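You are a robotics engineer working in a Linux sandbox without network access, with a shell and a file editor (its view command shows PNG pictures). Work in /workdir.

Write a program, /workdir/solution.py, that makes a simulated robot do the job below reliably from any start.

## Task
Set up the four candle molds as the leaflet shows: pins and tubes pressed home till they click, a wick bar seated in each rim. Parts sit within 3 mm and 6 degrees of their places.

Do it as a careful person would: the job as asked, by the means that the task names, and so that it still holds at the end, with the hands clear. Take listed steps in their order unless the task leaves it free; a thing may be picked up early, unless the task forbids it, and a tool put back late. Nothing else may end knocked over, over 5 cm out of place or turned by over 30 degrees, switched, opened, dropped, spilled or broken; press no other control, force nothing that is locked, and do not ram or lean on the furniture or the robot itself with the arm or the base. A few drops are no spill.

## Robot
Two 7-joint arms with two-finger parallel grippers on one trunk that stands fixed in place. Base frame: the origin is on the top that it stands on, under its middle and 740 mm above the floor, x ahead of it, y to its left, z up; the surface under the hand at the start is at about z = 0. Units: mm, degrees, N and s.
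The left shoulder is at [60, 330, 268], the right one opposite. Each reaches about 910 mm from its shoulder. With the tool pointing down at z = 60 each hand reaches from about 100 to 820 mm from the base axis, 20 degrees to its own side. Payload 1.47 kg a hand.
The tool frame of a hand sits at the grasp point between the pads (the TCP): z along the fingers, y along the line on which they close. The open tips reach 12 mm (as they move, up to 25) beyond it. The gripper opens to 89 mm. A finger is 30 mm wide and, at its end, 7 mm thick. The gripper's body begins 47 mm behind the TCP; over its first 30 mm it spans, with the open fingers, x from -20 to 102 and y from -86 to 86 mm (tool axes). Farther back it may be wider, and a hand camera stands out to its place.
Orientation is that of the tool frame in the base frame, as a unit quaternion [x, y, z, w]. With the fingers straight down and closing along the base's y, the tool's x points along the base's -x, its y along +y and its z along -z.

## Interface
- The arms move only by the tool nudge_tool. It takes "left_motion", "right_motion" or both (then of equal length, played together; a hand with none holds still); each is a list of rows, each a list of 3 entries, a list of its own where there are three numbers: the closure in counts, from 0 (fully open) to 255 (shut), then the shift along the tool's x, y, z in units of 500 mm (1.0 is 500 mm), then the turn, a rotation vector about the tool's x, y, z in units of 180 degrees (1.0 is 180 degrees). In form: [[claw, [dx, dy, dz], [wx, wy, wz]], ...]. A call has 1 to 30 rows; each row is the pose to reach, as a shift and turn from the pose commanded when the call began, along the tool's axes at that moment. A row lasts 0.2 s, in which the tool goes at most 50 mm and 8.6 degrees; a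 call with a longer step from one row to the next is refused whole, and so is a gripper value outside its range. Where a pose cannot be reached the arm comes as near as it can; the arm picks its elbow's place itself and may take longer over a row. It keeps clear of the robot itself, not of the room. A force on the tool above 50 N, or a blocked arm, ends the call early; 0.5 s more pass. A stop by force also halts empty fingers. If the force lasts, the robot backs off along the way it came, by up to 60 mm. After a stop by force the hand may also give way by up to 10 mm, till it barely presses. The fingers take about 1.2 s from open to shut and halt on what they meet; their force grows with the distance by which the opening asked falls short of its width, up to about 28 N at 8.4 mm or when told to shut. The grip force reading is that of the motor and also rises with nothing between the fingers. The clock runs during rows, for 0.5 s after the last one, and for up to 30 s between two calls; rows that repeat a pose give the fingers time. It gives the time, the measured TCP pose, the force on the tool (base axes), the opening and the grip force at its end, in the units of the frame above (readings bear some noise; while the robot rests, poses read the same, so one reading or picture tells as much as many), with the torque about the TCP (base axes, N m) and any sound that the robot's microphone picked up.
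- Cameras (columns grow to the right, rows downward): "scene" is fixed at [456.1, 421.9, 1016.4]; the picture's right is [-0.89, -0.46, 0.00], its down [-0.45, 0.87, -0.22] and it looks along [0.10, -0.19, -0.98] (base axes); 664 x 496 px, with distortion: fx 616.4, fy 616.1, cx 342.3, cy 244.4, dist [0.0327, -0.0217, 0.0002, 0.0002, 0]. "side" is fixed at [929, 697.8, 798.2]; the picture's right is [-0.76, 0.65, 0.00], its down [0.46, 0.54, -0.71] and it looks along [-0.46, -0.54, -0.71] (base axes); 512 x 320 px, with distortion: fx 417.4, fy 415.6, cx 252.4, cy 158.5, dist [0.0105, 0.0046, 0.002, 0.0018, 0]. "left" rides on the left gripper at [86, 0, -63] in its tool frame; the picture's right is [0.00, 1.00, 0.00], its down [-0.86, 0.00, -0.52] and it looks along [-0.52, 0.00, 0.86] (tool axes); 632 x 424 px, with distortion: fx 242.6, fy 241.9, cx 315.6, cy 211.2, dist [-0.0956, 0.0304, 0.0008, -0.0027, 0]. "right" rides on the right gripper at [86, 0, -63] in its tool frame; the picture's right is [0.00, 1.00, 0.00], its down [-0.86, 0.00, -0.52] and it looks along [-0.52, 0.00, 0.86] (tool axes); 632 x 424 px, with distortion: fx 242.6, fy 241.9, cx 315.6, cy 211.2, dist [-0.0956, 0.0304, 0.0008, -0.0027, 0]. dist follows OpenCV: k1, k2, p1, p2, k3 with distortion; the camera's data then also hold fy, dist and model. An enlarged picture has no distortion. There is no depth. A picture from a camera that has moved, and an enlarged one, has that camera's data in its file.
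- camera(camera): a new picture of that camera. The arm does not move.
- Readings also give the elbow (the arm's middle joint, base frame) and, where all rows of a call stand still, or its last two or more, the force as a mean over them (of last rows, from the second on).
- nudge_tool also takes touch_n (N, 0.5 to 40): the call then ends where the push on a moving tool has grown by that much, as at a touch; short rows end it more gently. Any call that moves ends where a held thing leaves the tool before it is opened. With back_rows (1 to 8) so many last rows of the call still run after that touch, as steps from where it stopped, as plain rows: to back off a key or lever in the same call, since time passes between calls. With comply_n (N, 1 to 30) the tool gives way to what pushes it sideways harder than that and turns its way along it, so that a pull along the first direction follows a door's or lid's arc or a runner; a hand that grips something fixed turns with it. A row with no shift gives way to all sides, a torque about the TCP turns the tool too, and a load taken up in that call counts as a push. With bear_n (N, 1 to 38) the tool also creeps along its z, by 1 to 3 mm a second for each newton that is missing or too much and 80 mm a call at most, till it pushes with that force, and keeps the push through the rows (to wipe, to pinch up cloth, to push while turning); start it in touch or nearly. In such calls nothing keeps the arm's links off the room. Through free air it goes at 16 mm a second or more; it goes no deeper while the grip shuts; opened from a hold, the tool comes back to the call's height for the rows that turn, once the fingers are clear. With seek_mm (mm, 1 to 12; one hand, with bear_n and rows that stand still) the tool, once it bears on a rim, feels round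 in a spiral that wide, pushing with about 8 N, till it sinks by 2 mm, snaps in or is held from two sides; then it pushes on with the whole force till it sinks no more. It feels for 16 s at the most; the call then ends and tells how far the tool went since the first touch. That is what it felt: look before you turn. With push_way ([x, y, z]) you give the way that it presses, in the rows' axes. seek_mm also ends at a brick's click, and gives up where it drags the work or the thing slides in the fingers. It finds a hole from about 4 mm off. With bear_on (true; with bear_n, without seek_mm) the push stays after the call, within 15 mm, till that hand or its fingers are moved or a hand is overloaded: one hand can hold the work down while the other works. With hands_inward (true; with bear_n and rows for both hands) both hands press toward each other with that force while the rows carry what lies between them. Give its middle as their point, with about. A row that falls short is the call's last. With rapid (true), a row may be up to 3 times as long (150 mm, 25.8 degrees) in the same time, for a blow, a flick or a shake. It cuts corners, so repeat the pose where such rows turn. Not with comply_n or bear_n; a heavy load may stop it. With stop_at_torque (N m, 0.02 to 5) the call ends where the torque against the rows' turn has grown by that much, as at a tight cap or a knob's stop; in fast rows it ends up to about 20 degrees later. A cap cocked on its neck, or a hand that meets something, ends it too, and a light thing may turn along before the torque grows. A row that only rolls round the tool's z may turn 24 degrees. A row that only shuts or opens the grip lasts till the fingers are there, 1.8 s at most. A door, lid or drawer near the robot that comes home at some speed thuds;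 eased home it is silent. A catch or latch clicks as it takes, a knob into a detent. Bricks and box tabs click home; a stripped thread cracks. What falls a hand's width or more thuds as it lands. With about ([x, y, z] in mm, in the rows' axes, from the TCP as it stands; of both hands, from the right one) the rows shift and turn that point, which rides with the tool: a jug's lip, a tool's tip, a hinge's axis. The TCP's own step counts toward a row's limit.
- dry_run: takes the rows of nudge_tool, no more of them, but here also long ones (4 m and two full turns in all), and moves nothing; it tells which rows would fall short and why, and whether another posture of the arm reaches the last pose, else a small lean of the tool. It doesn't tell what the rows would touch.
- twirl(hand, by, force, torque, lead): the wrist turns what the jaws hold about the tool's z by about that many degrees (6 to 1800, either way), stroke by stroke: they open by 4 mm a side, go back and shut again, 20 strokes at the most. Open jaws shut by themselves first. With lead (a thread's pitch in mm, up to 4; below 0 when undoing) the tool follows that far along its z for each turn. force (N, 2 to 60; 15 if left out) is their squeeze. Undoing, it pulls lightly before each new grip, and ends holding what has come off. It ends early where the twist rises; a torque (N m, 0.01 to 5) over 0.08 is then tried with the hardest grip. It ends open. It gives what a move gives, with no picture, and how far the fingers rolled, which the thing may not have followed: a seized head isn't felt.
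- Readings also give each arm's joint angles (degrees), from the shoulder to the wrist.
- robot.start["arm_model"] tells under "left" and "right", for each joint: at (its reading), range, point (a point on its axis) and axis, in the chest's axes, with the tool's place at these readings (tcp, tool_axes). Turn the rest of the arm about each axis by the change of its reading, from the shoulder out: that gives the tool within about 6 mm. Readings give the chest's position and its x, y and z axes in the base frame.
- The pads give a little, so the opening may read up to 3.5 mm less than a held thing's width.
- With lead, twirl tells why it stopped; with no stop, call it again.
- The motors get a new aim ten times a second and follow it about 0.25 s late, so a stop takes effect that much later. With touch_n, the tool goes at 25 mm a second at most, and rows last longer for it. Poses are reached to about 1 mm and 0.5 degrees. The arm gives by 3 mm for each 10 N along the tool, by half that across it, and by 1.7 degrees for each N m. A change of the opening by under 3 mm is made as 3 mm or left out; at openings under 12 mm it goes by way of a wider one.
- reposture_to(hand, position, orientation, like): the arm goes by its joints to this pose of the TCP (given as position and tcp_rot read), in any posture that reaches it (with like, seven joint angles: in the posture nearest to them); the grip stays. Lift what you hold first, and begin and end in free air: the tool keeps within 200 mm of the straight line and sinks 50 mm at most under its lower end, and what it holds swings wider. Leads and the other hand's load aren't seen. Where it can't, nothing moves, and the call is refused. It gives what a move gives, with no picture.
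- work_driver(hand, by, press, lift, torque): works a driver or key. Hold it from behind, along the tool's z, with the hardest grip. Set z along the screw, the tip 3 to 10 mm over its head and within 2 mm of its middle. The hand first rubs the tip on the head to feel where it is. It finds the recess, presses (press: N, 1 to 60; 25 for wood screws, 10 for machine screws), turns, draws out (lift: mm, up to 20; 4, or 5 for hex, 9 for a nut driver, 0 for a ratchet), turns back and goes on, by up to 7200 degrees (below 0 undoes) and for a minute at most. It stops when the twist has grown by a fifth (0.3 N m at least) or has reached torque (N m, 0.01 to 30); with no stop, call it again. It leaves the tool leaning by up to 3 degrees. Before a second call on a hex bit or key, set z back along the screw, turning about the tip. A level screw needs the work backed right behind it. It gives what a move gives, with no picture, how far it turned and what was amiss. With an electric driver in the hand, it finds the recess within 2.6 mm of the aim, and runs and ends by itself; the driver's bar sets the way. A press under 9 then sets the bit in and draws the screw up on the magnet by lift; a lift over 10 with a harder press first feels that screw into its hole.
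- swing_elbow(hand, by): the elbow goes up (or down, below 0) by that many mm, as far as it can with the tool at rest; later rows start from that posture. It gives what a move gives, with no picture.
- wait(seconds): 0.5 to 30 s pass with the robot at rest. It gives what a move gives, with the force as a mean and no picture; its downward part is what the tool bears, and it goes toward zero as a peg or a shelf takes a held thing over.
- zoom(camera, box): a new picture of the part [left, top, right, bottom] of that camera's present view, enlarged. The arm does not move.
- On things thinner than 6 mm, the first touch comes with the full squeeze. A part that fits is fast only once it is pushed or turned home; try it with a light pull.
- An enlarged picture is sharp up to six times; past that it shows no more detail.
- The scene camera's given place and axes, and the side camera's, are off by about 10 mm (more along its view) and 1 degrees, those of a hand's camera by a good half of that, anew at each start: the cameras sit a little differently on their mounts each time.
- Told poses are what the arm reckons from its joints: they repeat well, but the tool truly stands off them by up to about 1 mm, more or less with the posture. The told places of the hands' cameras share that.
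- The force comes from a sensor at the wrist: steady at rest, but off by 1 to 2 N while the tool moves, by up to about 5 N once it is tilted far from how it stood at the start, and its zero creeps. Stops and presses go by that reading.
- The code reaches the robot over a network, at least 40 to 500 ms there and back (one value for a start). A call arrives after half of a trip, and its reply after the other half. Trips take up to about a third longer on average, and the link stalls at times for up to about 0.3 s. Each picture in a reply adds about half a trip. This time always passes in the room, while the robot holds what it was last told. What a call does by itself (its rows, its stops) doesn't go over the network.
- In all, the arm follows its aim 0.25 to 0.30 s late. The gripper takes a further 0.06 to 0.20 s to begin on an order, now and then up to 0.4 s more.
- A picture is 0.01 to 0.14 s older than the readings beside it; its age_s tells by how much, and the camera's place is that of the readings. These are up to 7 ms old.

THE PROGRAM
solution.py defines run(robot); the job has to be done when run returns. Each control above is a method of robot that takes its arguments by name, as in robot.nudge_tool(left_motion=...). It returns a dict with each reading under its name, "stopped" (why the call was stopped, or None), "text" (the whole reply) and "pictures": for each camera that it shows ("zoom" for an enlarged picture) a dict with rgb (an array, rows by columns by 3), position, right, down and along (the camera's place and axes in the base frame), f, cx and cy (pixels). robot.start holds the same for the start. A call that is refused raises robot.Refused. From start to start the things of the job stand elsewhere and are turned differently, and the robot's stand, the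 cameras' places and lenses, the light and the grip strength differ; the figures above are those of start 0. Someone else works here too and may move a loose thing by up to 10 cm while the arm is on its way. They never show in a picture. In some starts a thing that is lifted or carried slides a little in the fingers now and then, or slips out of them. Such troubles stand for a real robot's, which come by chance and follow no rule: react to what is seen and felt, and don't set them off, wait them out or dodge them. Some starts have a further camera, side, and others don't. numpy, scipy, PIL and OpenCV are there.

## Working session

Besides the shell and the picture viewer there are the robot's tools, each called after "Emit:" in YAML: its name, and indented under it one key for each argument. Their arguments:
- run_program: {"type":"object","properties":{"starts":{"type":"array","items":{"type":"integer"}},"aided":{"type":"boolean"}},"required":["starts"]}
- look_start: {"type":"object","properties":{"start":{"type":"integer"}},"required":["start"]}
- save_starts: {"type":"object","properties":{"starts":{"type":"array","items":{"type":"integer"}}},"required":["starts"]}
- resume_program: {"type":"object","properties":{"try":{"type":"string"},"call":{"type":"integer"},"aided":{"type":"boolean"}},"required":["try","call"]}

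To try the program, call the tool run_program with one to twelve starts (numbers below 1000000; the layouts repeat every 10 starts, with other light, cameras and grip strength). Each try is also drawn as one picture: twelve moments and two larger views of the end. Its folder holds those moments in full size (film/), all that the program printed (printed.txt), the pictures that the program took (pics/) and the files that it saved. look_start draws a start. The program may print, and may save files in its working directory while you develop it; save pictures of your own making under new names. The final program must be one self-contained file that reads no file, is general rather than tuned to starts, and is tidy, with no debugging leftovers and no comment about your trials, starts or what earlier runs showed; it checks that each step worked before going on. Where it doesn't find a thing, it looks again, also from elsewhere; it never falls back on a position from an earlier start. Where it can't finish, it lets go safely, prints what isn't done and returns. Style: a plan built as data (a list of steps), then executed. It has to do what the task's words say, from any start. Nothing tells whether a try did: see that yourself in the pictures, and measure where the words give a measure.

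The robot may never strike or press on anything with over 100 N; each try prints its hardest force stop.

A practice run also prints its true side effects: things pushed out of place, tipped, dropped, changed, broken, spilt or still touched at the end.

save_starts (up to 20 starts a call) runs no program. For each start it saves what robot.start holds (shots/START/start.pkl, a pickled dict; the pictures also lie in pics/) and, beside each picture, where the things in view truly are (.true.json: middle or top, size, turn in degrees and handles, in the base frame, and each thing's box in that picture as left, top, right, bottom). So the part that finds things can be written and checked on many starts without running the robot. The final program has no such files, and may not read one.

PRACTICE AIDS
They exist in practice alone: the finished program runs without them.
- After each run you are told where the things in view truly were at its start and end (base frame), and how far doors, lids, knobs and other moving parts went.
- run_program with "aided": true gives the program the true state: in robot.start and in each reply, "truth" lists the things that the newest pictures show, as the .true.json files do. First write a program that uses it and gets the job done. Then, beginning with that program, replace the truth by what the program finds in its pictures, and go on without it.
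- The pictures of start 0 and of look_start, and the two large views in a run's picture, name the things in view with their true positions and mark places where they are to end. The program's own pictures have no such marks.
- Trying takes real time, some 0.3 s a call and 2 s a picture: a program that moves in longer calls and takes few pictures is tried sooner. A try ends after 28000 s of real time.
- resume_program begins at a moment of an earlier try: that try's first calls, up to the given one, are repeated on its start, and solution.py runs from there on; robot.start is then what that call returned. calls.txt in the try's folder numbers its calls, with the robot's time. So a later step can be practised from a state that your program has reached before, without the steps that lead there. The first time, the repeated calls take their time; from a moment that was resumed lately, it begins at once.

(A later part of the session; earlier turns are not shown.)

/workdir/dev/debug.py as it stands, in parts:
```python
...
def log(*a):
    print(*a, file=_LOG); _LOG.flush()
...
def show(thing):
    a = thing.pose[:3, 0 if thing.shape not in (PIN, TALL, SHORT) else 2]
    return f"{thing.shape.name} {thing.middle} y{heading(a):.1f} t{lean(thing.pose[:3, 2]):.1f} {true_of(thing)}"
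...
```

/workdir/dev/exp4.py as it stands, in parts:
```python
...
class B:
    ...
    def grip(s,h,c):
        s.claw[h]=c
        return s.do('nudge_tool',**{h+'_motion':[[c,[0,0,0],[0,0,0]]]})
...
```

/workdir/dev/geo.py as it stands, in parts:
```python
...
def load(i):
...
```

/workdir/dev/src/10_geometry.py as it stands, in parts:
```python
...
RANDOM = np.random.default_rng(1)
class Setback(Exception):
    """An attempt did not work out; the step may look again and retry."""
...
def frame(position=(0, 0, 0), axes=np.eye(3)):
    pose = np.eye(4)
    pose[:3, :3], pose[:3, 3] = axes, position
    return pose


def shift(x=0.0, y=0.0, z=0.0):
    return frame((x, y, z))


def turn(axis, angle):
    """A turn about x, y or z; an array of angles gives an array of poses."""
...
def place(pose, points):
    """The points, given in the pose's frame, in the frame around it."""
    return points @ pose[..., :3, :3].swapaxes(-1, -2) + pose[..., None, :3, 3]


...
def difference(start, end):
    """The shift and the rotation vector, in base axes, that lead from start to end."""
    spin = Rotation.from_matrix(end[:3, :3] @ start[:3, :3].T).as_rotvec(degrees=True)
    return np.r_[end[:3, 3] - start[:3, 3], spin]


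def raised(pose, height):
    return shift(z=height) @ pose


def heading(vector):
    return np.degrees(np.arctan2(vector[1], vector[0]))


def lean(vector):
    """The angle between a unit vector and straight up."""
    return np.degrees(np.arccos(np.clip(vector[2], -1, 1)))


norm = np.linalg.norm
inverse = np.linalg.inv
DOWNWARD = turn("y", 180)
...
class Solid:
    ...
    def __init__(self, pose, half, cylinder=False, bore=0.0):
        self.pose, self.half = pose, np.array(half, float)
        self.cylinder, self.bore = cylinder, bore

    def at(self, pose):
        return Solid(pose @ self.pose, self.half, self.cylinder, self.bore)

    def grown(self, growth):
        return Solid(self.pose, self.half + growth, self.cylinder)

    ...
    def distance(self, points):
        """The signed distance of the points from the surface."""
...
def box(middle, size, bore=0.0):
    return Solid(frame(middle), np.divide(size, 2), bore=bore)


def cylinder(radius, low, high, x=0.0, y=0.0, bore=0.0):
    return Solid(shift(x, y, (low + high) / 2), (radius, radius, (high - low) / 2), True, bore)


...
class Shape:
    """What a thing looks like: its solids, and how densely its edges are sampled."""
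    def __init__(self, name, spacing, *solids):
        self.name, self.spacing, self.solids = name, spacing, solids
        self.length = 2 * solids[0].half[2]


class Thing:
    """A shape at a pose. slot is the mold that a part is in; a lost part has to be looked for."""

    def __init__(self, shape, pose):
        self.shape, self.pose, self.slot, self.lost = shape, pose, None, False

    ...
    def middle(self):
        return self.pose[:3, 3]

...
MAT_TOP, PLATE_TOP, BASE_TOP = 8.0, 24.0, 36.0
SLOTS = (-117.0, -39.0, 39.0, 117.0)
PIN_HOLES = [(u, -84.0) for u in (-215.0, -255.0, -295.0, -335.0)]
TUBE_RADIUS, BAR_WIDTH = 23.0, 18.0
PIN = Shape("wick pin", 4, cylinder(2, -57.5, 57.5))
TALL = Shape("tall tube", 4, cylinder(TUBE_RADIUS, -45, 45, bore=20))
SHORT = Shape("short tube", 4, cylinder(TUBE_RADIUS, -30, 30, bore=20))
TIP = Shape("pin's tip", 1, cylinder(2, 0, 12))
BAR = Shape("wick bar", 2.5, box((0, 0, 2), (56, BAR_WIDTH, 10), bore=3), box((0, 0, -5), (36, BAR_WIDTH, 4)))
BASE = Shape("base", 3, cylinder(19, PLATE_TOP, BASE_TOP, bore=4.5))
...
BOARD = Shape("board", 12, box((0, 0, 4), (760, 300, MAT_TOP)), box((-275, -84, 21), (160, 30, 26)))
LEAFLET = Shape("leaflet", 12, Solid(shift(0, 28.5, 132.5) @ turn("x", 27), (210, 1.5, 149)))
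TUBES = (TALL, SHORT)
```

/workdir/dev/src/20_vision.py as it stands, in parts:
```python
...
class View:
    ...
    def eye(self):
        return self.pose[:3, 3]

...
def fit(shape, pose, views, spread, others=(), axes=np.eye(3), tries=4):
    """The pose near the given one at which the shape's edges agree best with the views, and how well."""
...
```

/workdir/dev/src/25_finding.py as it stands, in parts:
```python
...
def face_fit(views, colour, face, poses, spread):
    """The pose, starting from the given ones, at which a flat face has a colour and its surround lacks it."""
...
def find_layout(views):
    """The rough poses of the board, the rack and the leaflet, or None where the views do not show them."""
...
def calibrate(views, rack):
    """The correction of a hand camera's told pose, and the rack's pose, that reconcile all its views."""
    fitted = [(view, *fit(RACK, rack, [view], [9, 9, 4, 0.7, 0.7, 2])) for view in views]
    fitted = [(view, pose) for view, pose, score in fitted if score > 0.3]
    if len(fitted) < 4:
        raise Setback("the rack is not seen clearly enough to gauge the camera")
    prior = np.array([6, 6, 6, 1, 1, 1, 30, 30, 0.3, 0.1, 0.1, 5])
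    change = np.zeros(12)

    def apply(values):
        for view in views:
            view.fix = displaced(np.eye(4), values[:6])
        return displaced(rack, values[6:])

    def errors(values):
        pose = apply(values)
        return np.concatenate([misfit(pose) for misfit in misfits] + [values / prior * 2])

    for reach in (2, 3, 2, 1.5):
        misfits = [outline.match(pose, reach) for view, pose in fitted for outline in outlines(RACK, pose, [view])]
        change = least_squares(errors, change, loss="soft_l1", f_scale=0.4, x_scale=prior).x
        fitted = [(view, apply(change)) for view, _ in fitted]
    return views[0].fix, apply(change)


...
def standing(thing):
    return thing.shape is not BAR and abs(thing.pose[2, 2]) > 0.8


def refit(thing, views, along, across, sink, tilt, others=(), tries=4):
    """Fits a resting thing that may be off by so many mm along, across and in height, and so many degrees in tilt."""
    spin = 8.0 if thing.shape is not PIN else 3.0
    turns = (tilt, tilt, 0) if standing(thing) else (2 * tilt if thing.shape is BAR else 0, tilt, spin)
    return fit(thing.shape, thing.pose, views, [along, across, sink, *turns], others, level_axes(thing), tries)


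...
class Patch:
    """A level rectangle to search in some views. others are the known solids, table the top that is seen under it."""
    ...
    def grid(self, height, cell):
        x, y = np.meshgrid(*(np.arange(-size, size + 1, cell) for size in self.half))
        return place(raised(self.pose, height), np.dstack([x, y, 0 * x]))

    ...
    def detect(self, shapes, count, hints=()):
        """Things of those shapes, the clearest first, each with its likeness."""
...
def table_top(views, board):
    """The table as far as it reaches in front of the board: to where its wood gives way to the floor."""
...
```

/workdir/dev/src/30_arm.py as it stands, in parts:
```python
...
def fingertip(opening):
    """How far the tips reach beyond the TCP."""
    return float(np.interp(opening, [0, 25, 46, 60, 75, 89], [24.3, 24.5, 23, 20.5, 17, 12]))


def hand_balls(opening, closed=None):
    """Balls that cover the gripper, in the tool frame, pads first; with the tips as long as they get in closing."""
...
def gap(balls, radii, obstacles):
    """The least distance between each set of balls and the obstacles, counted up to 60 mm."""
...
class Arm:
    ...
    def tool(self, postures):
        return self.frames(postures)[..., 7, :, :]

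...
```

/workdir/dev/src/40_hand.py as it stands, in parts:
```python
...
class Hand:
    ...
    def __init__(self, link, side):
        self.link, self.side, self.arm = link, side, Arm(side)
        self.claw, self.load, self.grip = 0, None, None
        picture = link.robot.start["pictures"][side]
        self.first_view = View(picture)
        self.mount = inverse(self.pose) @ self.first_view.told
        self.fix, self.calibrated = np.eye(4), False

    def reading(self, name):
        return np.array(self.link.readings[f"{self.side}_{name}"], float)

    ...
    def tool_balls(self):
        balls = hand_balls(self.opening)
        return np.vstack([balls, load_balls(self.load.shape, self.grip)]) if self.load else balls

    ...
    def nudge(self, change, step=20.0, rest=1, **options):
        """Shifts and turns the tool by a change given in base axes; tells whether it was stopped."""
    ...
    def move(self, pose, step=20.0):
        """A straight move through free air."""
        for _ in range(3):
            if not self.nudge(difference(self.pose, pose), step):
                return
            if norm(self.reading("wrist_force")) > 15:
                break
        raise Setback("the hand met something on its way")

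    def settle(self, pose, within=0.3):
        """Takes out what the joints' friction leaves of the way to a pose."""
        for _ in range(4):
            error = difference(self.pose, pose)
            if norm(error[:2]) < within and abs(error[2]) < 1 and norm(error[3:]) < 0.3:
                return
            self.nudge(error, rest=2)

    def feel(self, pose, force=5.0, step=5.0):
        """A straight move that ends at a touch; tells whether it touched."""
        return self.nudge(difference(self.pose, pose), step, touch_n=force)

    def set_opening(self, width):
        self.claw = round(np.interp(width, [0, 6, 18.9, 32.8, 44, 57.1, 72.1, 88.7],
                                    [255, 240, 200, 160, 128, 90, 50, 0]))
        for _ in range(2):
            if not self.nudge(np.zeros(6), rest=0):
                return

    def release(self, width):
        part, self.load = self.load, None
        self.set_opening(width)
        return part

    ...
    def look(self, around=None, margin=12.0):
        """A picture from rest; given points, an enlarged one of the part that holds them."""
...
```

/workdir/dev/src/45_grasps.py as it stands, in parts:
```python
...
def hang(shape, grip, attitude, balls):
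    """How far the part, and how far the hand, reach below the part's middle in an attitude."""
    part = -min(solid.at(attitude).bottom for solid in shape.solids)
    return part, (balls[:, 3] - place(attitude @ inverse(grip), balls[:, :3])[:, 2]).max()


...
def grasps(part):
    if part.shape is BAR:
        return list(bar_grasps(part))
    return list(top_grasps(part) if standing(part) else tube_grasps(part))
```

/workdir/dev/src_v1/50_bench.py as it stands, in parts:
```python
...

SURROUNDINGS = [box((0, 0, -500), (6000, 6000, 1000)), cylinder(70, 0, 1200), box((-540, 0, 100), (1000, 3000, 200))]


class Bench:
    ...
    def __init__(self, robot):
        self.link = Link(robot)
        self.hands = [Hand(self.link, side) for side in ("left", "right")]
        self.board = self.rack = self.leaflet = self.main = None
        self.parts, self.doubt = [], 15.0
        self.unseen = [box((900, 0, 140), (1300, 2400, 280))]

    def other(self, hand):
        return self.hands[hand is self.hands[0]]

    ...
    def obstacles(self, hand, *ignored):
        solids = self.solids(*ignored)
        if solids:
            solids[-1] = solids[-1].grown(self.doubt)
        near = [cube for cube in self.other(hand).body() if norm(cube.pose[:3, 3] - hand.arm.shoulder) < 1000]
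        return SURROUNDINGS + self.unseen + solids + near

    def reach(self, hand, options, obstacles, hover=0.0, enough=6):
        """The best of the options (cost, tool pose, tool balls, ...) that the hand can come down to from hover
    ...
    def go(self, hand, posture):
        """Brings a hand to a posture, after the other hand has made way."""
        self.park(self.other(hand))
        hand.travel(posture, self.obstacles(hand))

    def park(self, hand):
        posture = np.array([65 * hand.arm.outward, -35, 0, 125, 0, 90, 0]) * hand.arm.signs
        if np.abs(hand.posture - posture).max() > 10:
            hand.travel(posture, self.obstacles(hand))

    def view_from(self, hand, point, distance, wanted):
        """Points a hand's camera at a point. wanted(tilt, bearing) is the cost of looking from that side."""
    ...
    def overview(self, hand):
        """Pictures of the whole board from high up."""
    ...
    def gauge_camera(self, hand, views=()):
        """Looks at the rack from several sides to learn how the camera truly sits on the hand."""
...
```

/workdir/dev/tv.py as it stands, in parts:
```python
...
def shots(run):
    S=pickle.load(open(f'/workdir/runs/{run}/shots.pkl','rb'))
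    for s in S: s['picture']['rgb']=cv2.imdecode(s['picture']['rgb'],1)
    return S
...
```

```bash
cd /workdir/dev && python3 - <<'EOF'
f=open('src/25_finding.py').read()
f=f.replace("30, 30, 0.3, 0.1, 0.1, 5]","30, 30, 0.05, 0.02, 0.02, 5]")
open('src/25_finding.py','w').write(f)
h=open('src/40_hand.py').read()
h=h.replace("self.claw, self.load, self.grip = 0, None, None","self.claw, self.load, self.grip, self.grasp = 0, None, None, None")
h=h.replace('''        self.claw = round(np.interp(width, [0, 6, 18.9, 32.8, 44, 57.1, 72.1, 88.7],
                                    [255, 240, 200, 160, 128, 90, 50, 0]))
        for _ in range(2):
            if not self.nudge(np.zeros(6), rest=0):
                return
''','''        self.claw = round(np.interp(width, [0, 6, 18.9, 32.8, 44, 57.1, 72.1, 88.7],
                                    [255, 240, 200, 160, 128, 90, 50, 0]))
        for _ in range(2):
            if abs(self.opening - width) < 1.5 or not self.nudge(np.zeros(6), rest=0):
                return
''')
h+='''
    def gauge_load(self, view):
        """Corrects the grip by where a view shows the held part; tells how well it shows it."""
        spread = [4, 1, 3, 0.7, 4, 0.7]
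        pose, score = fit(self.load.shape, view.tool @ self.grip, [view], spread, axes=view.tool[:3, :3])
        log('in hand', difference(view.tool @ self.grip, pose).reshape(2, 3) @ view.tool[:3, :3], round(score, 2))
        if score > 0.3:
            self.grip = inverse(view.tool) @ pose
        return score
'''
open('src/40_hand.py','w').write(h)
b=open('src/50_bench.py').read()
b=b.replace("self.board = self.rack = self.leaflet = self.main = None","self.board = self.rack = self.leaflet = self.table = self.main = None")
b+='''
    def survey(self):
        """Finds the board, the rack, the leaflet and the parts."""
        self.find_layout()
        views = self.gauge_camera(self.main, self.overview(self.main))
        board, rack, leaflet = self.board, self.rack, self.leaflet
        board.pose, _ = fit(BOARD, rack.pose @ shift(y=50), views, [6, 6, 0, 0, 0, 1.5], rack.solids + leaflet.solids)
        rough, _ = face_fit(views, "grey", LEAFLET.solids[0], [leaflet.pose] * 8, [15, 15, 0, 0, 0, 3])
        leaflet.pose, _ = fit(LEAFLET, rough, views, [5, 5, 0, 0, 0, 1])
        self.table, self.unseen, self.doubt = table_top(views, board.pose), [], 5.0
        self.parts = [Thing(PIN, board.pose @ shift(u, v, MAT_TOP + PIN.length / 2)) for u, v in PIN_HOLES]
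        self.parts += [Thing(shape, board.pose, lost=True) for shape in (TALL, SHORT) * 2 + (BAR,) * 4]
        self.claim(views, board.pose, (480, 240))
        log(show(board), show(rack), show(leaflet), self.main.side, 'fix', difference(np.eye(4), self.main.fix).round(2).tolist())

    def claim(self, views, area, half):
        """Takes what the views show in a rectangle for the parts that are lost."""
        patch = Patch(views, area, half, self.solids(), self.table)
        for family in (TUBES, (BAR,)):
            lost = [part for part in self.parts if part.lost and part.shape in family]
            for part, (thing, score) in zip(lost, patch.detect(family, len(lost) + 3) if lost else ()):
                log('claim', show(thing), round(score, 2))
                if score > LIKELY:
                    part.shape, part.pose, part.lost = thing.shape, thing.pose, False

    def search(self):
        """Looks for the lost parts: where they were last, then all over the table."""
        places = [part.middle for part in self.parts if part.lost]
        places += [place(self.board.pose, np.array([[u, v, 0]]))[0] for v in (60, -130) for u in (0, 200, -200, 380, -380)]
        for spot in places:
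            if not any(part.lost for part in self.parts):
                return
            point, views, side = np.r_[spot[:2], MAT_TOP], [], RANDOM.uniform(0, 360)
            for _ in range(2):
                side = self.view_from(self.main, point, 250, lambda tilt, bearing: (
                    abs(tilt - 20) / 20 + np.cos(np.radians(bearing - side))))[1]
                views.append(self.main.look())
            self.claim(views, shift(*spot[:2]), (190, 190))
        if any(part.lost for part in self.parts):
            raise Setback("a part is nowhere to be seen")

    def locate(self, hand, part):
        """Takes a close look at a part from where the hand is."""
        view, others = hand.look(part.corners, 25), self.solids(part)
        guess = Thing(part.shape, part.pose)
        if part.shape is PIN:
            guess.pose, score = refit(guess, [view], 3, 3, 0.3, 0.5, others)
        else:
            patch = Patch([view], shift(*part.middle[:2]), (70, 70), others, self.table)
            found = patch.detect(TUBES if part.shape in TUBES else (BAR,), 2, [guess])
            guess, score = next((item for item in found if norm(item[0].middle - part.middle) < 45), (guess, 0))
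        log('locate', show(guess), round(score, 2), 'moved', guess.middle - part.middle)
        if score < LIKELY:
            part.lost = True
            raise Setback(f"the {part.shape.name} is not where it was")
        part.shape, part.pose = guess.shape, guess.pose
'''
b=b.replace("box((-540, 0, 100), (1000, 3000, 200))]\n","box((-540, 0, 100), (1000, 3000, 200))]\nLIKELY = 0.4\n")
open('src/50_bench.py','w').write(b)
g=open('src/10_geometry.py').read()
g=g.replace('''    def __init__(self, shape, pose):
        self.shape, self.pose, self.slot, self.lost = shape, pose, None, False''','''    def __init__(self, shape, pose, lost=False):
        self.shape, self.pose, self.slot, self.lost = shape, pose, None, lost''')
open('src/10_geometry.py','w').write(g)
EOF
cat > src/60_job.py <<'EOF'


# ---------------------------------------------------------------- the job

HOVER = 55.0
PIN_TOP = PLATE_TOP + PIN.length


class Job(Bench):
    """The steps of the plan, and the moves that they are made of."""

    def loose(self, *shapes):
        return [part for part in self.parts if part.shape in shapes and part.slot is None]

    def take(self, part):
        """Picks a part up; returns the hand that holds it."""
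        for looks in range(4):
            hand, grasp, posture = self.plan_grasp(part)
            above = raised(grasp.pose, HOVER)
            away = difference(hand.pose, above)
            log('grasp', show(part), 'cost', round(grasp.cost, 1), 'tilt', round(lean(-grasp.pose[:3, 2])), 'open', grasp.opening, grasp.widths, grasp.direct, posture.round())
            if looks and norm(away[:3]) < 20 and norm(away[3:]) < 12 and np.abs(posture - hand.posture).max() < 40:
                break
            self.go(hand, posture)
            hand.set_opening(grasp.opening)
            self.locate(hand, part)
        else:
            raise Setback(f"no steady view of the {part.shape.name}")
        hand.set_opening(grasp.opening)
        hand.move(above)
        if not hand.feel(raised(grasp.pose, 8), 6):
            hand.feel(grasp.pose, 6)
        if hand.pose[2, 3] > grasp.pose[2, 3] + 3:
            raise Setback(f"the fingers met something above the {part.shape.name}")
        hand.set_opening(0)
        if not grasp.widths[0] < hand.opening < grasp.widths[1]:
            hand.set_opening(grasp.opening)
            raise Setback(f"the fingers did not close properly on the {part.shape.name}")
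        hand.load, hand.grasp, hand.grip = part, grasp, inverse(hand.pose) @ grasp.pose @ grasp.grip
        hand.grip[1, 3] = grasp.grip[1, 3]
        hand.move(raised(hand.pose, HOVER), 12)
        return hand

    def plan_grasp(self, part):
        options = grasps(part)
        for hand in (self.main, self.other(self.main)):
            self.park(self.other(hand))
            choice = self.reach(hand, options, self.obstacles(hand), HOVER)
            if choice:
                if not hand.calibrated:
                    self.gauge_camera(hand)
                return hand, *choice
        raise Setback(f"the {part.shape.name} is out of reach")

    def free_spots(self, part):
        """Places on the board with room for a hand, each with its cost."""
        spots = Patch((), self.board.pose @ shift(y=-10), (330, 105)).grid(MAT_TOP, 15).reshape(-1, 3)
        room = np.min([solid.distance(spots + (0, 0, 10)) for solid in self.solids()[1:]], 0)
        lying = [tube.middle for tube in self.loose(*TUBES) if tube is not part and not standing(tube)]
        cost = (norm(spots - part.middle, axis=1) / 300 + np.maximum(85 - room, 0) / 12
                + np.maximum(np.abs(norm(spots - self.main.arm.shoulder * (1, 1, 0), axis=1) - 480) - 100, 0) / 40
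                + np.maximum(place(inverse(self.board.pose), spots)[:, 1] - 50, 0) / 50
                + sum(np.maximum(200 - norm(spots - middle, axis=1), 0) / 100 for middle in lying))
        order = [i for i in np.argsort(cost) if room[i] > 40]
        return [(spots[i], cost[i]) for i in order[:6] + order[6:120:6]]

    def put_down(self, hand):
        """Puts the held part on a free place of the board, in the attitude that its grasp allows."""
        part, grasp = hand.load, hand.grasp
        opening = min(hand.opening + 18, 88)
        balls = hand_balls(opening, hand.opening)

        def tool_pose(spot):
            below, hand_below = hang(part.shape, hand.grip, grasp.attitude, balls)
            return raised(spot, max(below, hand_below + 1.5)) @ grasp.attitude @ inverse(hand.grip)

        options = []
        for (point, cost), yaw in itertools.product(self.free_spots(part), range(0, 360, 20)):
            spot = frame(point) @ turn("z", yaw)
            pose = tool_pose(spot)
            options.append((cost + norm(difference(hand.pose, pose)[3:]) / 150, pose, balls, spot))
        choice = self.reach(hand, options, self.obstacles(hand), HOVER - 10, 15)
        if not choice:
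            raise Setback(f"no place for the {part.shape.name}")
        log('put', choice[0][3][:3, 3], 'cost', round(choice[0][0], 1), choice[1].round())
        self.go(hand, choice[1])
        if grasp.widths[1] - grasp.widths[0] < 10:
            hand.gauge_load(hand.look(part.corners))
        pose = tool_pose(choice[0][3])
        hand.move(raised(pose, 35))
        if not hand.feel(raised(pose, 4), 4):
            hand.feel(raised(pose, -12), 3, 2)
        log('down at', round(hand.pose[2, 3] - pose[2, 3], 1))
        hand.release(opening)
        hand.move(raised(hand.pose, HOVER))
        self.locate(hand, part)

    def stand(self, count):
        """Sees to it that so many tubes stand upright."""
        for _ in range(4):
            lying = [tube for tube in self.loose(*TUBES) if not standing(tube)]
            hand = next((hand for hand in self.hands if hand.load), None)
            if not hand and len(lying) <= 4 - count:
                return
            self.put_down(hand or self.take(min(lying, key=lambda tube: norm(tube.middle - self.main.arm.shoulder))))
        raise Setback("a tube does not stay upright")

    def ready(self, shape, slot):
        """Gets a part of a shape into the main hand, held so that it can go into a mold."""
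        for _ in range(8):
            hand = next((hand for hand in self.hands if hand.load), None)
            if hand is self.main and hand.load.shape is shape and hand.grasp.direct:
                return hand
            if hand:
                self.put_down(hand)
            elif self.loose(shape):
                self.take(min(self.loose(shape), key=lambda part: norm(part.middle - self.seat(shape, slot)[:3, 3])))
            else:
                for tube in self.loose(*TUBES):
                    tube.lost = True
                raise Setback(f"no {shape.name} is left")
        raise Setback(f"no good hold on a {shape.name}")

    def inside(self, slot, *shapes):
        return next((part for part in self.parts if part.slot == slot and part.shape in shapes), None)

    def seat(self, shape, slot):
        """Where a part of a shape belongs in a mold."""
        height = self.inside(slot, *TUBES).shape.length + 3 if shape is BAR else shape.length / 2
        return self.rack.pose @ shift(SLOTS[slot], 0, PLATE_TOP + height)

    def fill(self, shape, slot):
        """Puts a part into a mold and makes sure that it sits."""
        hand = self.ready(shape, slot)
        part, seat, clicks = hand.load, self.seat(shape, slot), self.link.clicks
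        gate = BASE_TOP if shape is PIN else PIN_TOP
        entry = gate - min(solid.at(seat).bottom for solid in shape.solids)
        opening = {PIN: 20, BAR: 30}.get(shape, 60)
        balls, options = hand_balls(opening, hand.opening), []
        for yaw in range(0, 360, 180 if shape is BAR else 15):
            pose = seat @ turn("z", yaw) @ inverse(hand.grip)
            options.append((norm(difference(hand.pose, pose)[3:]) / 150, pose, balls, seat @ turn("z", yaw)))
        choice = self.reach(hand, options, self.obstacles(hand), entry + 24, 12)
        if not choice:
            self.put_down(hand)
            raise Setback(f"the {shape.name} cannot be brought into its mold as it is held")
        log('fill', shape.name, slot, choice[1].round())
        self.go(hand, choice[1])
        seat = self.sight(hand, slot, choice[0][3], entry)
        self.lower(hand, seat, entry)
        hand.release(opening)
        if shape is not BAR:
            self.press(hand, seat, shape, clicks)
        part.pose, part.slot = seat, slot
        self.lift_clear(hand)
        hand.look(part.corners)
        log('FILLED', show(part))

    def sight(self, hand, slot, seat, entry):
        """Sees the held part and its mold in one picture; corrects the grip and returns the corrected seat."""
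        shape, pose = hand.load.shape, seat @ inverse(hand.grip)
        back = frame({PIN: -28, BAR: -38}.get(shape, -8) * pose[:3, 0] * (1, 1, 0))
        hand.move(back @ raised(pose, entry + (10 if shape is PIN else 24)))
        foot = self.rack.pose @ shift(SLOTS[slot])
        if shape is BAR:
            tube = self.inside(slot, *TUBES).shape
            mold = Thing(Shape("mold", 3, cylinder(TUBE_RADIUS, tube.length + 9, tube.length + PLATE_TOP, bore=20),
                               cylinder(2, tube.length + PLATE_TOP, PIN_TOP)), foot)
        else:
            mold = Thing(BASE, foot)
        held = Thing(TIP, hand.load.pose @ shift(z=-PIN.length / 2)) if shape is PIN else hand.load
        view = hand.look(np.vstack([mold.corners, held.corners]))
        if shape is PIN:
            tip, score = fit(TIP, held.pose, [view], [4, 2, 0, 0, 0, 0], axes=view.tool[:3, :3])
            slip = (tip - held.pose)[:3, 3] @ view.tool[:3, :3]
            log('tip', slip, round(score, 2))
            hand.grip = shift(y=slip[1]) @ turn("y", np.degrees(slip[0] / 107)) @ hand.grip
        else:
            hand.gauge_load(view)
        covers = [solid.at(view.tool @ hand.grip).grown(1) for solid in shape.solids]
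        found, score = fit(mold.shape, foot, [view], [2.5, 2.5, 0.3, 0, 0, 0], covers)
        log('mold', (found - foot)[:3, 3], round(score, 2))
        if score < 0.3:
            raise Setback("the mold is not to be seen")
        return shift(*(found - foot)[:2, 3]) @ seat

    def lower(self, hand, seat, entry):
        """Lowers the held part into its seat; where it lands on an edge, tries the places around."""
        pose = seat @ inverse(hand.grip)
        hand.move(raised(pose, entry + 10))
        start = entry + 5 if hand.load.shape is BAR else 17
        if hand.load.shape in TUBES and hand.feel(raised(pose, start)):
            raise Setback("the tube does not pass over the pin")
        for x, y in [(0, 0), (1, 0), (-1, 0), (0, 1), (0, -1), (2, 0), (-2, 0), (1, 1), (-1, 1), (1, -1), (-1, -1)]:
            aim = pose @ shift(1.3 * x, 1.3 * y)
            hand.settle(raised(aim, start))
            hand.feel(raised(aim, -5), 3, 3)
            height = hand.pose[2, 3] - pose[2, 3]
            log('lowered', x, y, round(height, 1), 'torque', hand.reading('wrist_torque').round(3).tolist())
            if height < 3.3:
                return
            hand.move(raised(hand.pose, start - height))
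        raise Setback(f"the {hand.load.shape.name} does not go into its place")

    def press(self, hand, seat, shape, clicks):
        """Presses on the top of a pin or tube with the fingertips until it clicks."""
        opening = 0 if shape is PIN else 39
        top = shift(*seat[:3, 3]) @ shift(z=shape.length / 2 + fingertip(opening) + 1.5)
        pose = top @ turn("z", heading(-hand.pose[:3, 0])) @ DOWNWARD
        hand.move(raised(hand.pose, pose[2, 3] + 8 - hand.pose[2, 3]))
        hand.set_opening(opening)
        hand.settle(raised(pose, 6))
        rest = hand.reading("wrist_force")
        touched = hand.feel(raised(pose, -5), 3, 2)
        log('touch', touched, round(hand.pose[2, 3] - pose[2, 3], 1))
        total, force = np.zeros(6), np.zeros(3)
        while touched and self.link.clicks == clicks and force[2] < 40 and total[2] > -35:
            change = difference(hand.pose, pose) + np.r_[0.15 * force[:2], 0, 0, 0, 0]
            change[2] = -2.5
            hand.nudge(change)
            total, force = total + change, hand.reading("wrist_force") - rest
        log('pressed', total, force, round(hand.pose[2, 3] - pose[2, 3], 1))
        hand.nudge(-total, 5, 0)
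        if self.link.clicks == clicks:
            raise Setback(f"the {shape.name} does not click")

    def lift_clear(self, hand):
        """Raises a hand straight up until it is clear of everything."""
        balls, solids = hand.tool_balls(), self.solids()
        for height in range(0, 160, 10):
            points = place(raised(hand.pose, height), balls[:, :3])
            if not solids or gap(points, balls[:, 3], solids) > 15:
                break
        if height:
            hand.move(raised(hand.pose, height), 15)

    def recover(self):
        for hand in self.hands:
            self.lift_clear(hand)
        if self.parts:
            self.search()
EOF
cat > src/90_run.py <<'EOF'


PLAN = [
    ("survey",),
    *(("stand", count) for count in (1, 2, 3, 4)),
    *(("fill", PIN, slot) for slot in (3, 2, 1, 0)),
    *(("fill", TALL, slot) for slot in (1, 2)),
    *(("fill", SHORT, slot) for slot in (0, 3)),
    *(("fill", BAR, slot) for slot in (3, 2, 1, 0)),
]


def run(robot):
    job = Job(robot)
    for name, *arguments in PLAN:
        for attempt in range(3):
            try:
                log('=== STEP', name, [getattr(a, 'name', a) for a in arguments], attempt, 'call', _STATE['n'])
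                job.recover()
                getattr(job, name)(*arguments)
                break
            except Setback as setback:
                log('!!! SETBACK', setback)
        else:
            print("not done:", name)
            return
EOF
sh build.sh; python3 -c "import sol"
```

```text
(no output)
```

Emit:
run_program:
  starts: [0]
  aided: true

```text
start 0: the program ran to its end; ended at 620 s after 420 calls; force stops 0; side effects: none; picture: runs/018_start0/film.png
truly, at the start (base frame, mm): wick bar middle [351.0, 257.0, 15.0], turned 41.0 degrees; wick bar middle [247.0, 325.0, 15.0], turned 56.0 degrees; wick bar middle [410.0, 373.0, 9.0], turned -16.0 degrees; wick bar middle [283.0, 155.0, 15.0], turned -155.0 degrees; wick pin middle [335.0, 118.0, 66.0], turned -180.0 degrees; short mold tube middle [487.0, 287.0, 31.0], turned 106.0 degrees; wick pin middle [295.0, 118.0, 66.0], turned 180.0 degrees; tall mold tube middle [833.0, 58.0, 31.0], turned -90.0 degrees; wick pin middle [255.0, 118.0, 66.0], turned -180.0 degrees; tall mold tube middle [825.0, 187.0, 31.0], turned 20.0 degrees; wick pin middle [215.0, 118.0, 66.0], turned 180.0 degrees; short mold tube middle [708.0, 258.0, 31.0], turned -167.0 degrees; candle mold leaflet middle [544.0, -103.0, 133.0], turned -174.0 degrees; mold rack middle [550.0, 152.0, 22.0], turned 180.0 degrees; work board middle [550.0, 202.0, 17.0], turned 180.0 degrees
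truly, at the end (base frame, mm): wick bar middle [402.0, 200.0, 15.0], turned 47.0 degrees; wick bar middle [293.0, 258.0, 15.0], turned 61.0 degrees; wick bar middle [410.0, 373.0, 9.0], turned -15.0 degrees; wick bar middle [344.0, 92.0, 15.0], turned -149.0 degrees; wick pin middle [397.0, 60.0, 66.0], turned -157.0 degrees; short mold tube middle [555.0, 240.0, 38.0], turned 116.0 degrees; wick pin middle [359.0, 58.0, 66.0], turned -167.0 degrees; tall mold tube middle [482.0, 201.0, 53.0], turned -45.0 degrees; wick pin middle [321.0, 51.0, 66.0], turned -175.0 degrees; tall mold tube middle [778.0, 261.0, 53.0], turned -5.0 degrees; wick pin middle [282.0, 48.0, 66.0], turned -175.0 degrees; short mold tube middle [673.0, 249.0, 38.0], turned -110.0 degrees; work board middle [606.0, 164.0, 17.0], turned -175.0 degrees; mold rack middle [610.0, 114.0, 22.0], turned -175.0 degrees; candle mold leaflet middle [544.0, -103.0, 133.0], turned -174.0 degrees
not done: fill
```

```bash
cd /workdir && grep -v '^  \.' runs/018_start0/log.txt | cut -c1-220 | head -90
```

```text
=== STEP survey [] 0 call 0
claim short tube [487.9 286.7  31.8] y15.7 t89.3 T[487.0, 287.0, 31.0] y106.0 t90 0.77
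claim tall tube [825.2 185.9  32. ] y109.7 t90.3 T[825.0, 187.0, 31.0] y20.0 t90 0.68
claim short tube [708.3 256.8  31.1] y102.4 t89.5 T[708.0, 258.0, 31.0] y-167.0 t90 0.66
claim tall tube [832.7  57.8  32.1] y-0.3 t89.4 T[833.0, 58.0, 31.0] y-90.0 t90 0.59
claim wick bar [282.1 155.7  13.4] y25.5 t3.6 T[283.0, 155.0, 15.0] y-155.0 t0 0.82
claim wick bar [350.2 258.1  13.2] y41.3 t4.1 T[351.0, 257.0, 15.0] y41.0 t0 0.82
claim wick bar [246.6 326.   13.7] y55.0 t2.4 T[247.0, 325.0, 15.0] y56.0 t0 0.8
claim wick bar [410.7 374.4   8.3] y163.8 t86.0 T[410.0, 373.0, 9.0] y-16.0 t90 0.72
board [550.5 201.6  -0.4] y-0.2 t0.0 T[550.0, 202.0, 17.0] y180.0 t0 rack [550.2 151.4  -0.4] y-0.2 t0.0 T[550.0, 152.0, 22.0] y180.0 t0 leaflet [ 545.2 -105.8   -0. ] y5.2 t0.0 T[544.0, -103.0, 133.0] y-174.0 t0 left fi
=== STEP stand [1] 0 call 52
grasp short tube [487.9 286.7  31.8] y15.7 t89.3 T[487.0, 287.0, 31.0] y106.0 t90 cost 0.0 tilt 51 open 70 (43, 49) False [ -29.   54.   42.   78.  -11.  106. -149.]
locate short tube [488.2 286.6  31.9] y15.9 t89.8 T[487.0, 287.0, 31.0] y106.0 t90 0.83 moved [ 0.3 -0.1  0.1]
grasp short tube [488.2 286.6  31.9] y15.9 t89.8 T[487.0, 287.0, 31.0] y106.0 t90 cost 0.0 tilt 52 open 70 (43, 49) False [ -29.   55.   41.   77.  -10.  107. -149.]
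put [505.7 281.8   7.6] cost 1.5 [-17.   1.  23. 147. -99.  16. -59.]
in hand [[-0.1  0.   1. ]
 [-0.1 -0.3  0.1]] 0.77
down at 0.9
locate short tube [504.9 281.5  38.8] y138.1 t0.0 T[506.0, 283.0, 38.0] y111.0 t0 0.77 moved [-1.  -0.4  0.3]
=== STEP stand [2] 0 call 74
grasp short tube [708.3 256.8  31.1] y102.4 t89.5 T[708.0, 258.0, 31.0] y-167.0 t90 cost 0.0 tilt 52 open 70 (43, 49) False [ -44.   56.   49.   89.   18.   46. -102.]
locate tall tube [733.7 290.7  30.5] y89.9 t96.9 T[825.0, 187.0, 31.0] y20.0 t90 0.6 moved [25.4 33.9 -0.6]
grasp tall tube [733.7 290.7  30.5] y89.9 t96.9 T[825.0, 187.0, 31.0] y20.0 t90 cost 0.0 tilt 59 open 70 (43, 49) False [ -34.   73.   43.   53.   16.   77. -108.]
locate short tube [746.5 295.1  32.5] y49.9 t90.2 T[747.0, 295.0, 32.0] y-40.0 t90 0.71 moved [12.8  4.3  2. ]
grasp short tube [746.5 295.1  32.5] y49.9 t90.2 T[747.0, 295.0, 32.0] y-40.0 t90 cost 0.0 tilt 52 open 70 (43, 49) False [ 16.  41.  -2.  93. -72.  47. 117.]
locate short tube [746.8 292.8  33.1] y49.6 t89.9 T[747.0, 295.0, 32.0] y-40.0 t90 0.74 moved [ 0.3 -2.2  0.7]
grasp short tube [746.8 292.8  33.1] y49.6 t89.9 T[747.0, 295.0, 32.0] y-40.0 t90 cost 0.0 tilt 52 open 70 (43, 49) False [ 17.  41.  -3.  93. -71.  46. 117.]
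put [625.7 281.4   7.6] cost 1.7 [-15.  48.  11.  74.  22.  84.  47.]
in hand [[-0.2 -0.1  1. ]
 [-0.1 -0.   0.1]] 0.8
down at 0.2
locate short tube [626.3 282.5  38.6] y53.9 t0.3 T[625.0, 281.0, 38.0] y-116.0 t180 0.72 moved [0.3 1.2 0.8]
=== STEP stand [3] 0 call 109
grasp tall tube [825.2 185.9  32. ] y109.7 t90.3 T[825.0, 187.0, 31.0] y20.0 t90 cost 0.0 tilt 52 open 70 (43, 49) False [-12.  67.  24.  53.  37.  53. -96.]
locate tall tube [823.4 185.6  31.9] y108.9 t94.7 T[825.0, 187.0, 31.0] y20.0 t90 0.64 moved [-1.8 -0.3 -0.1]
grasp tall tube [823.4 185.6  31.9] y108.9 t94.7 T[825.0, 187.0, 31.0] y20.0 t90 cost 0.0 tilt 57 open 70 (43, 49) False [-16.  69.  30.  54.  35.  52. -99.]
put [730.7 281.    7.6] cost 4.4 [ 19.  52.  -4.  66. -37.  72. -69.]
in hand [[-0.7 -0.4  0.4]
 [ 0.2 -3.  -0.2]] 0.84
down at 1.7
locate tall tube [730.6 279.7  53.8] y104.0 t0.1 T[730.0, 283.0, 53.0] y-10.0 t180 0.7 moved [-0.5 -1.  -0.5]
=== STEP stand [4] 0 call 133
grasp tall tube [832.7  57.8  32.1] y-0.3 t89.4 T[833.0, 58.0, 31.0] y-90.0 t90 cost 0.5 tilt 45 open 70 (43, 49) False [ 32.  59. -18.  70. -19.  12.  45.]
locate tall tube [832.3  56.1  32.1] y-0.1 t89.1 T[833.0, 58.0, 31.0] y-90.0 t90 0.68 moved [-0.4 -1.7 -0. ]
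grasp tall tube [832.3  56.1  32.1] y-0.1 t89.1 T[833.0, 58.0, 31.0] y-90.0 t90 cost 0.5 tilt 45 open 70 (43, 49) False [ 33.  59. -19.  70. -18.  12.  45.]
put [430.6 252.    7.6] cost 4.7 [ -1.  23.  -3. 112.  26.  86.  23.]
in hand [[ 0.4 -0.3 -0.1]
 [-0.2 -0.1  0.2]] 0.69
down at 0.8
locate tall tube [430.8 251.9  53.1] y-34.7 t0.3 T[430.0, 251.0, 53.0] y-50.0 t0 0.69 moved [-0.3  0.3 -0.3]
=== STEP fill ['wick pin', 3] 0 call 158
grasp wick pin [335.2 118.4  65.1] y175.7 t0.0 T[335.0, 118.0, 66.0] y180.0 t1 cost 0 tilt 0 open 24 (2.5, 6) True [ 22. -20.  15. 147.   7.  53. -88.]
locate wick pin [335.5 118.6  65.1] y154.8 t0.5 T[335.0, 118.0, 66.0] y180.0 t1 0.81 moved [ 0.4  0.2 -0. ]
grasp wick pin [335.5 118.6  65.1] y154.8 t0.5 T[335.0, 118.0, 66.0] y180.0 t1 cost 0 tilt 0 open 24 (2.5, 6) True [ 22. -21.  15. 147.   7.  53. -88.]
!!! SETBACK the part slipped out of the fingers
=== STEP fill ['wick pin', 3] 1 call 170
!!! SETBACK a part is nowhere to be seen
=== STEP fill ['wick pin', 3] 2 call 311
!!! SETBACK a part is nowhere to be seen
real 632 cpu 39 calls 420 shots 68
```

View /workdir/runs/018_start0/film.png

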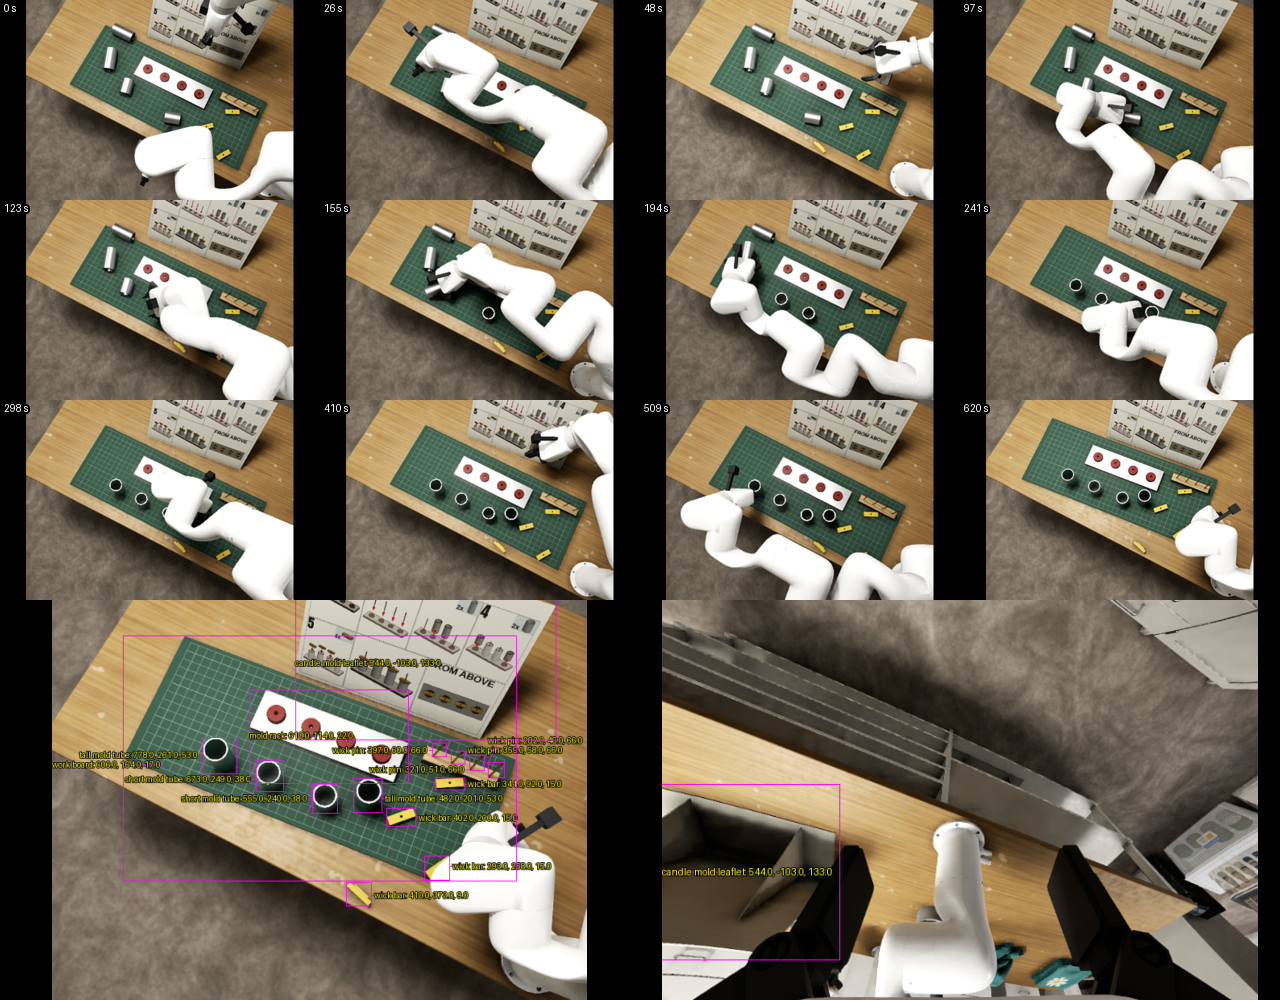

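```bash
cd /workdir && awk '/STEP fill/{c++} c>=1' runs/018_start0/log.txt | cut -c1-260 | head -34; cd dev; python3 - <<'EOF'
from tv import *
S=shots('018_start0'); last=None
for k,s in enumerate(S):
    t=[(x['centre'],x['yaw']) for x in s['truth'] or [] if x['name']=='work board']
    if t and t!=last: print(k,s['n'],s['state']['t'],t); last=t
EOF
grep -n -A12 "STEP stand \[2\]" /workdir/runs/018_start0/log.txt | cut -c1-240
```

```text
=== STEP fill ['wick pin', 3] 0 call 158
  . 159 nudge l  [438.9, 258.3, 136.9] F [-0.6, 0.3, 0.4] w 65.3
grasp wick pin [335.2 118.4  65.1] y175.7 t0.0 T[335.0, 118.0, 66.0] y180.0 t1 cost 0 tilt 0 open 24 (2.5, 6) True [ 22. -20.  15. 147.   7.  53. -88.]
  . 160 repos l  [408.0, 199.4, 150.2] F [0.0, 0.6, 0.6] w 65.3 dq 3 [  6   7   3 123  19  77 -12]
  . 161 repos l  [370.7, 153.8, 160.3] F [0.2, 0.6, 0.5] w 65.3 dq 3 [ 14  -7   9 135  13  65 -50]
  . 162 repos l  [335.2, 119.2, 169.1] F [0.4, 0.4, 0.2] w 65.3 dq 1 [ 22 -20  15 147   7  53 -88]
  . 163 nudge l  [335.2, 118.5, 169.9] F [0.1, 0.3, 0.3] w 24.0
  . 165 zoom {'camera': 'left', 'box': [225, 135, 414, 261]} shot 23
locate wick pin [335.5 118.6  65.1] y154.8 t0.5 T[335.0, 118.0, 66.0] y180.0 t1 0.81 moved [ 0.4  0.2 -0. ]
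grasp wick pin [335.5 118.6  65.1] y154.8 t0.5 T[335.0, 118.0, 66.0] y180.0 t1 cost 0 tilt 0 open 24 (2.5, 6) True [ 22. -21.  15. 147.   7.  53. -88.]
  . 166 nudge l  [335.0, 118.4, 169.8] F [0.3, 0.2, 0.0] w 24.0
  . 167 nudge l 6 [335.5, 118.8, 122.0] F [0.2, 0.2, 0.3] w 24.0
  . 168 nudge l 6 [335.1, 119.1, 114.9] F [0.2, 0.2, 0.3] w 24.0
  . 169 nudge l  [335.1, 118.9, 114.9] F [0.3, -0.2, 0.2] w 4.1
  . 170 nudge l  [335.3, 119.0, 169.9] F [0.3, 0.3, 0.1] w 0.0 stopped in row 6 (left hand): the held thing left the tool; the comman
!!! SETBACK the part slipped out of the fingers
=== STEP fill ['wick pin', 3] 1 call 170
  . 171 repos l  [334.2, 111.6, 163.2] F [0.5, 0.4, -0.2] w 0.0 dq 1 [ 17 -16  26 142  -2  57 -45]
  . 172 repos l  [335.7, 100.4, 159.3] F [0.8, 0.3, -0.5] w 0.0 dq 0 [ 11 -10  36 138 -11  61  -2]
  . 173 repos l  [338.9, 82.0, 162.6] F [1.1, 0.4, -1.2] w 0.0 dq 3 [  6  -5  47 133 -20  66  41]
  . 174 repos l  [308.8, 75.6, 142.0] F [1.5, 0.0, -1.5] w 0.0 dq 7 [  5   1  56 133 -29  71  78]
  . 175 repos l  [283.3, 64.5, 134.4] F [1.7, -0.1, -1.8] w 0.0 dq 5 [  2   6  69 134 -37  76 114]
  . 176 repos l  [261.2, 43.8, 138.5] F [1.8, -0.3, -2.3] w 0.0 dq 3 [ -2  12  81 134 -46  80 150]
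  . 178 camera {'camera': 'left'} shot 24
  . 179 repos l  [281.4, 75.1, 144.7] F [1.8, 0.0, -2.1] w 0.0 dq 1 [ -2   7  72 132 -35  80 116]
  . 180 repos l  [294.0, 99.3, 153.2] F [1.7, 0.3, -1.7] w 0.0 dq 1 [ -5   5  66 129 -26  82  84]
  . 181 repos l  [304.2, 116.1, 165.2] F [1.6, 0.8, -1.1] w 0.0 dq 4 [ -7   3  60 126 -17  84  52]
  . 182 repos l  [311.8, 130.4, 153.7] F [1.2, 0.8, -0.6] w 0.0 dq 1 [-13   5  56 126  -8  83  13]
  . 183 repos l  [326.0, 141.0, 146.5] F [0.8, 1.0, 0.0] w 0.0 dq 2 [-15   7  48 125   1  82 -26]
  . 184 repos l  [346.4, 152.7, 142.0] F [0.3, 0.8, 0.4] w 0.0 dq 1 [-17   9  40 125  10  80 -65]
  . 185 repos l  [375.2, 168.5, 139.7] F [-0.1, 0.6, 0.3] w 0.0 dq 0 [ -18   10   32  124   18   79 -105]
  . 186 repos l  [411.1, 193.7, 138.3] F [-0.5, 0.2, 0.4] w 0.0 dq 2 [ -20   12   24  123   27   77 -144]
  . 188 camera {'camera': 'left'} shot 25
  . 189 repos l  [400.5, 205.2, 130.8] F [0.1, 0.6, 0.5] w 0.0 dq 2 [-16  11  26 123  14  77 -99]
0 9 12.8 [([550.0, 202.0, 17.0], 180.0)]
41 296 449.4 [([552.0, 210.0, 17.0], 179.0)]
54 363 543.1 [([606.0, 164.0, 17.0], -175.0)]
82:=== STEP stand [2] 0 call 74
83-grasp short tube [708.3 256.8  31.1] y102.4 t89.5 T[708.0, 258.0, 31.0] y-167.0 t90 cost 0.0 tilt 52 open 70 (43, 49) False [ -44.   56.   49.   89.   18.   46. -102.]
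84-  . 75 repos l  [575.3, 291.1, 101.8] F [0.6, -0.5, -1.5] w 65.3 dq 2 [-28  13  34 132 -62  23 -76]
85-  . 76 repos l  [622.6, 289.4, 82.9] F [0.1, -0.3, -0.5] w 65.3 dq 0 [-34  28  39 117 -31  32 -86]
86-  . 77 repos l  [666.6, 267.9, 86.7] F [-0.2, -0.5, 0.2] w 65.3 dq 0 [-40  43  45 101   0  41 -97]
87-  . 78 repos l  [706.8, 266.1, 94.3] F [-1.0, -1.1, -0.7] w 65.3 dq 0 [ -44   56   49   89   18   46 -102]
88-  . 79 nudge l  [706.6, 266.4, 93.9] F [-0.9, -0.9, -0.6] w 69.2
89-  . 81 zoom {'camera': 'left', 'box': [201, 208, 438, 367]} shot 12
90-locate tall tube [733.7 290.7  30.5] y89.9 t96.9 T[825.0, 187.0, 31.0] y20.0 t90 0.6 moved [25.4 33.9 -0.6]
91-grasp tall tube [733.7 290.7  30.5] y89.9 t96.9 T[825.0, 187.0, 31.0] y20.0 t90 cost 0.0 tilt 59 open 70 (43, 49) False [ -34.   73.   43.   53.   16.   77. -108.]
92-  . 82 repos l  [734.1, 301.8, 92.4] F [-1.0, -1.1, -0.8] w 69.2 dq 0 [ -34   73   43   53   16   77 -108]
93-  . 84 zoom {'camera': 'left', 'box': [156, 195, 483, 413]} shot 13
94-locate short tube [746.5 295.1  32.5] y49.9 t90.2 T[747.0, 295.0, 32.0] y-40.0 t90 0.71 moved [12.8  4.3  2. ]
```

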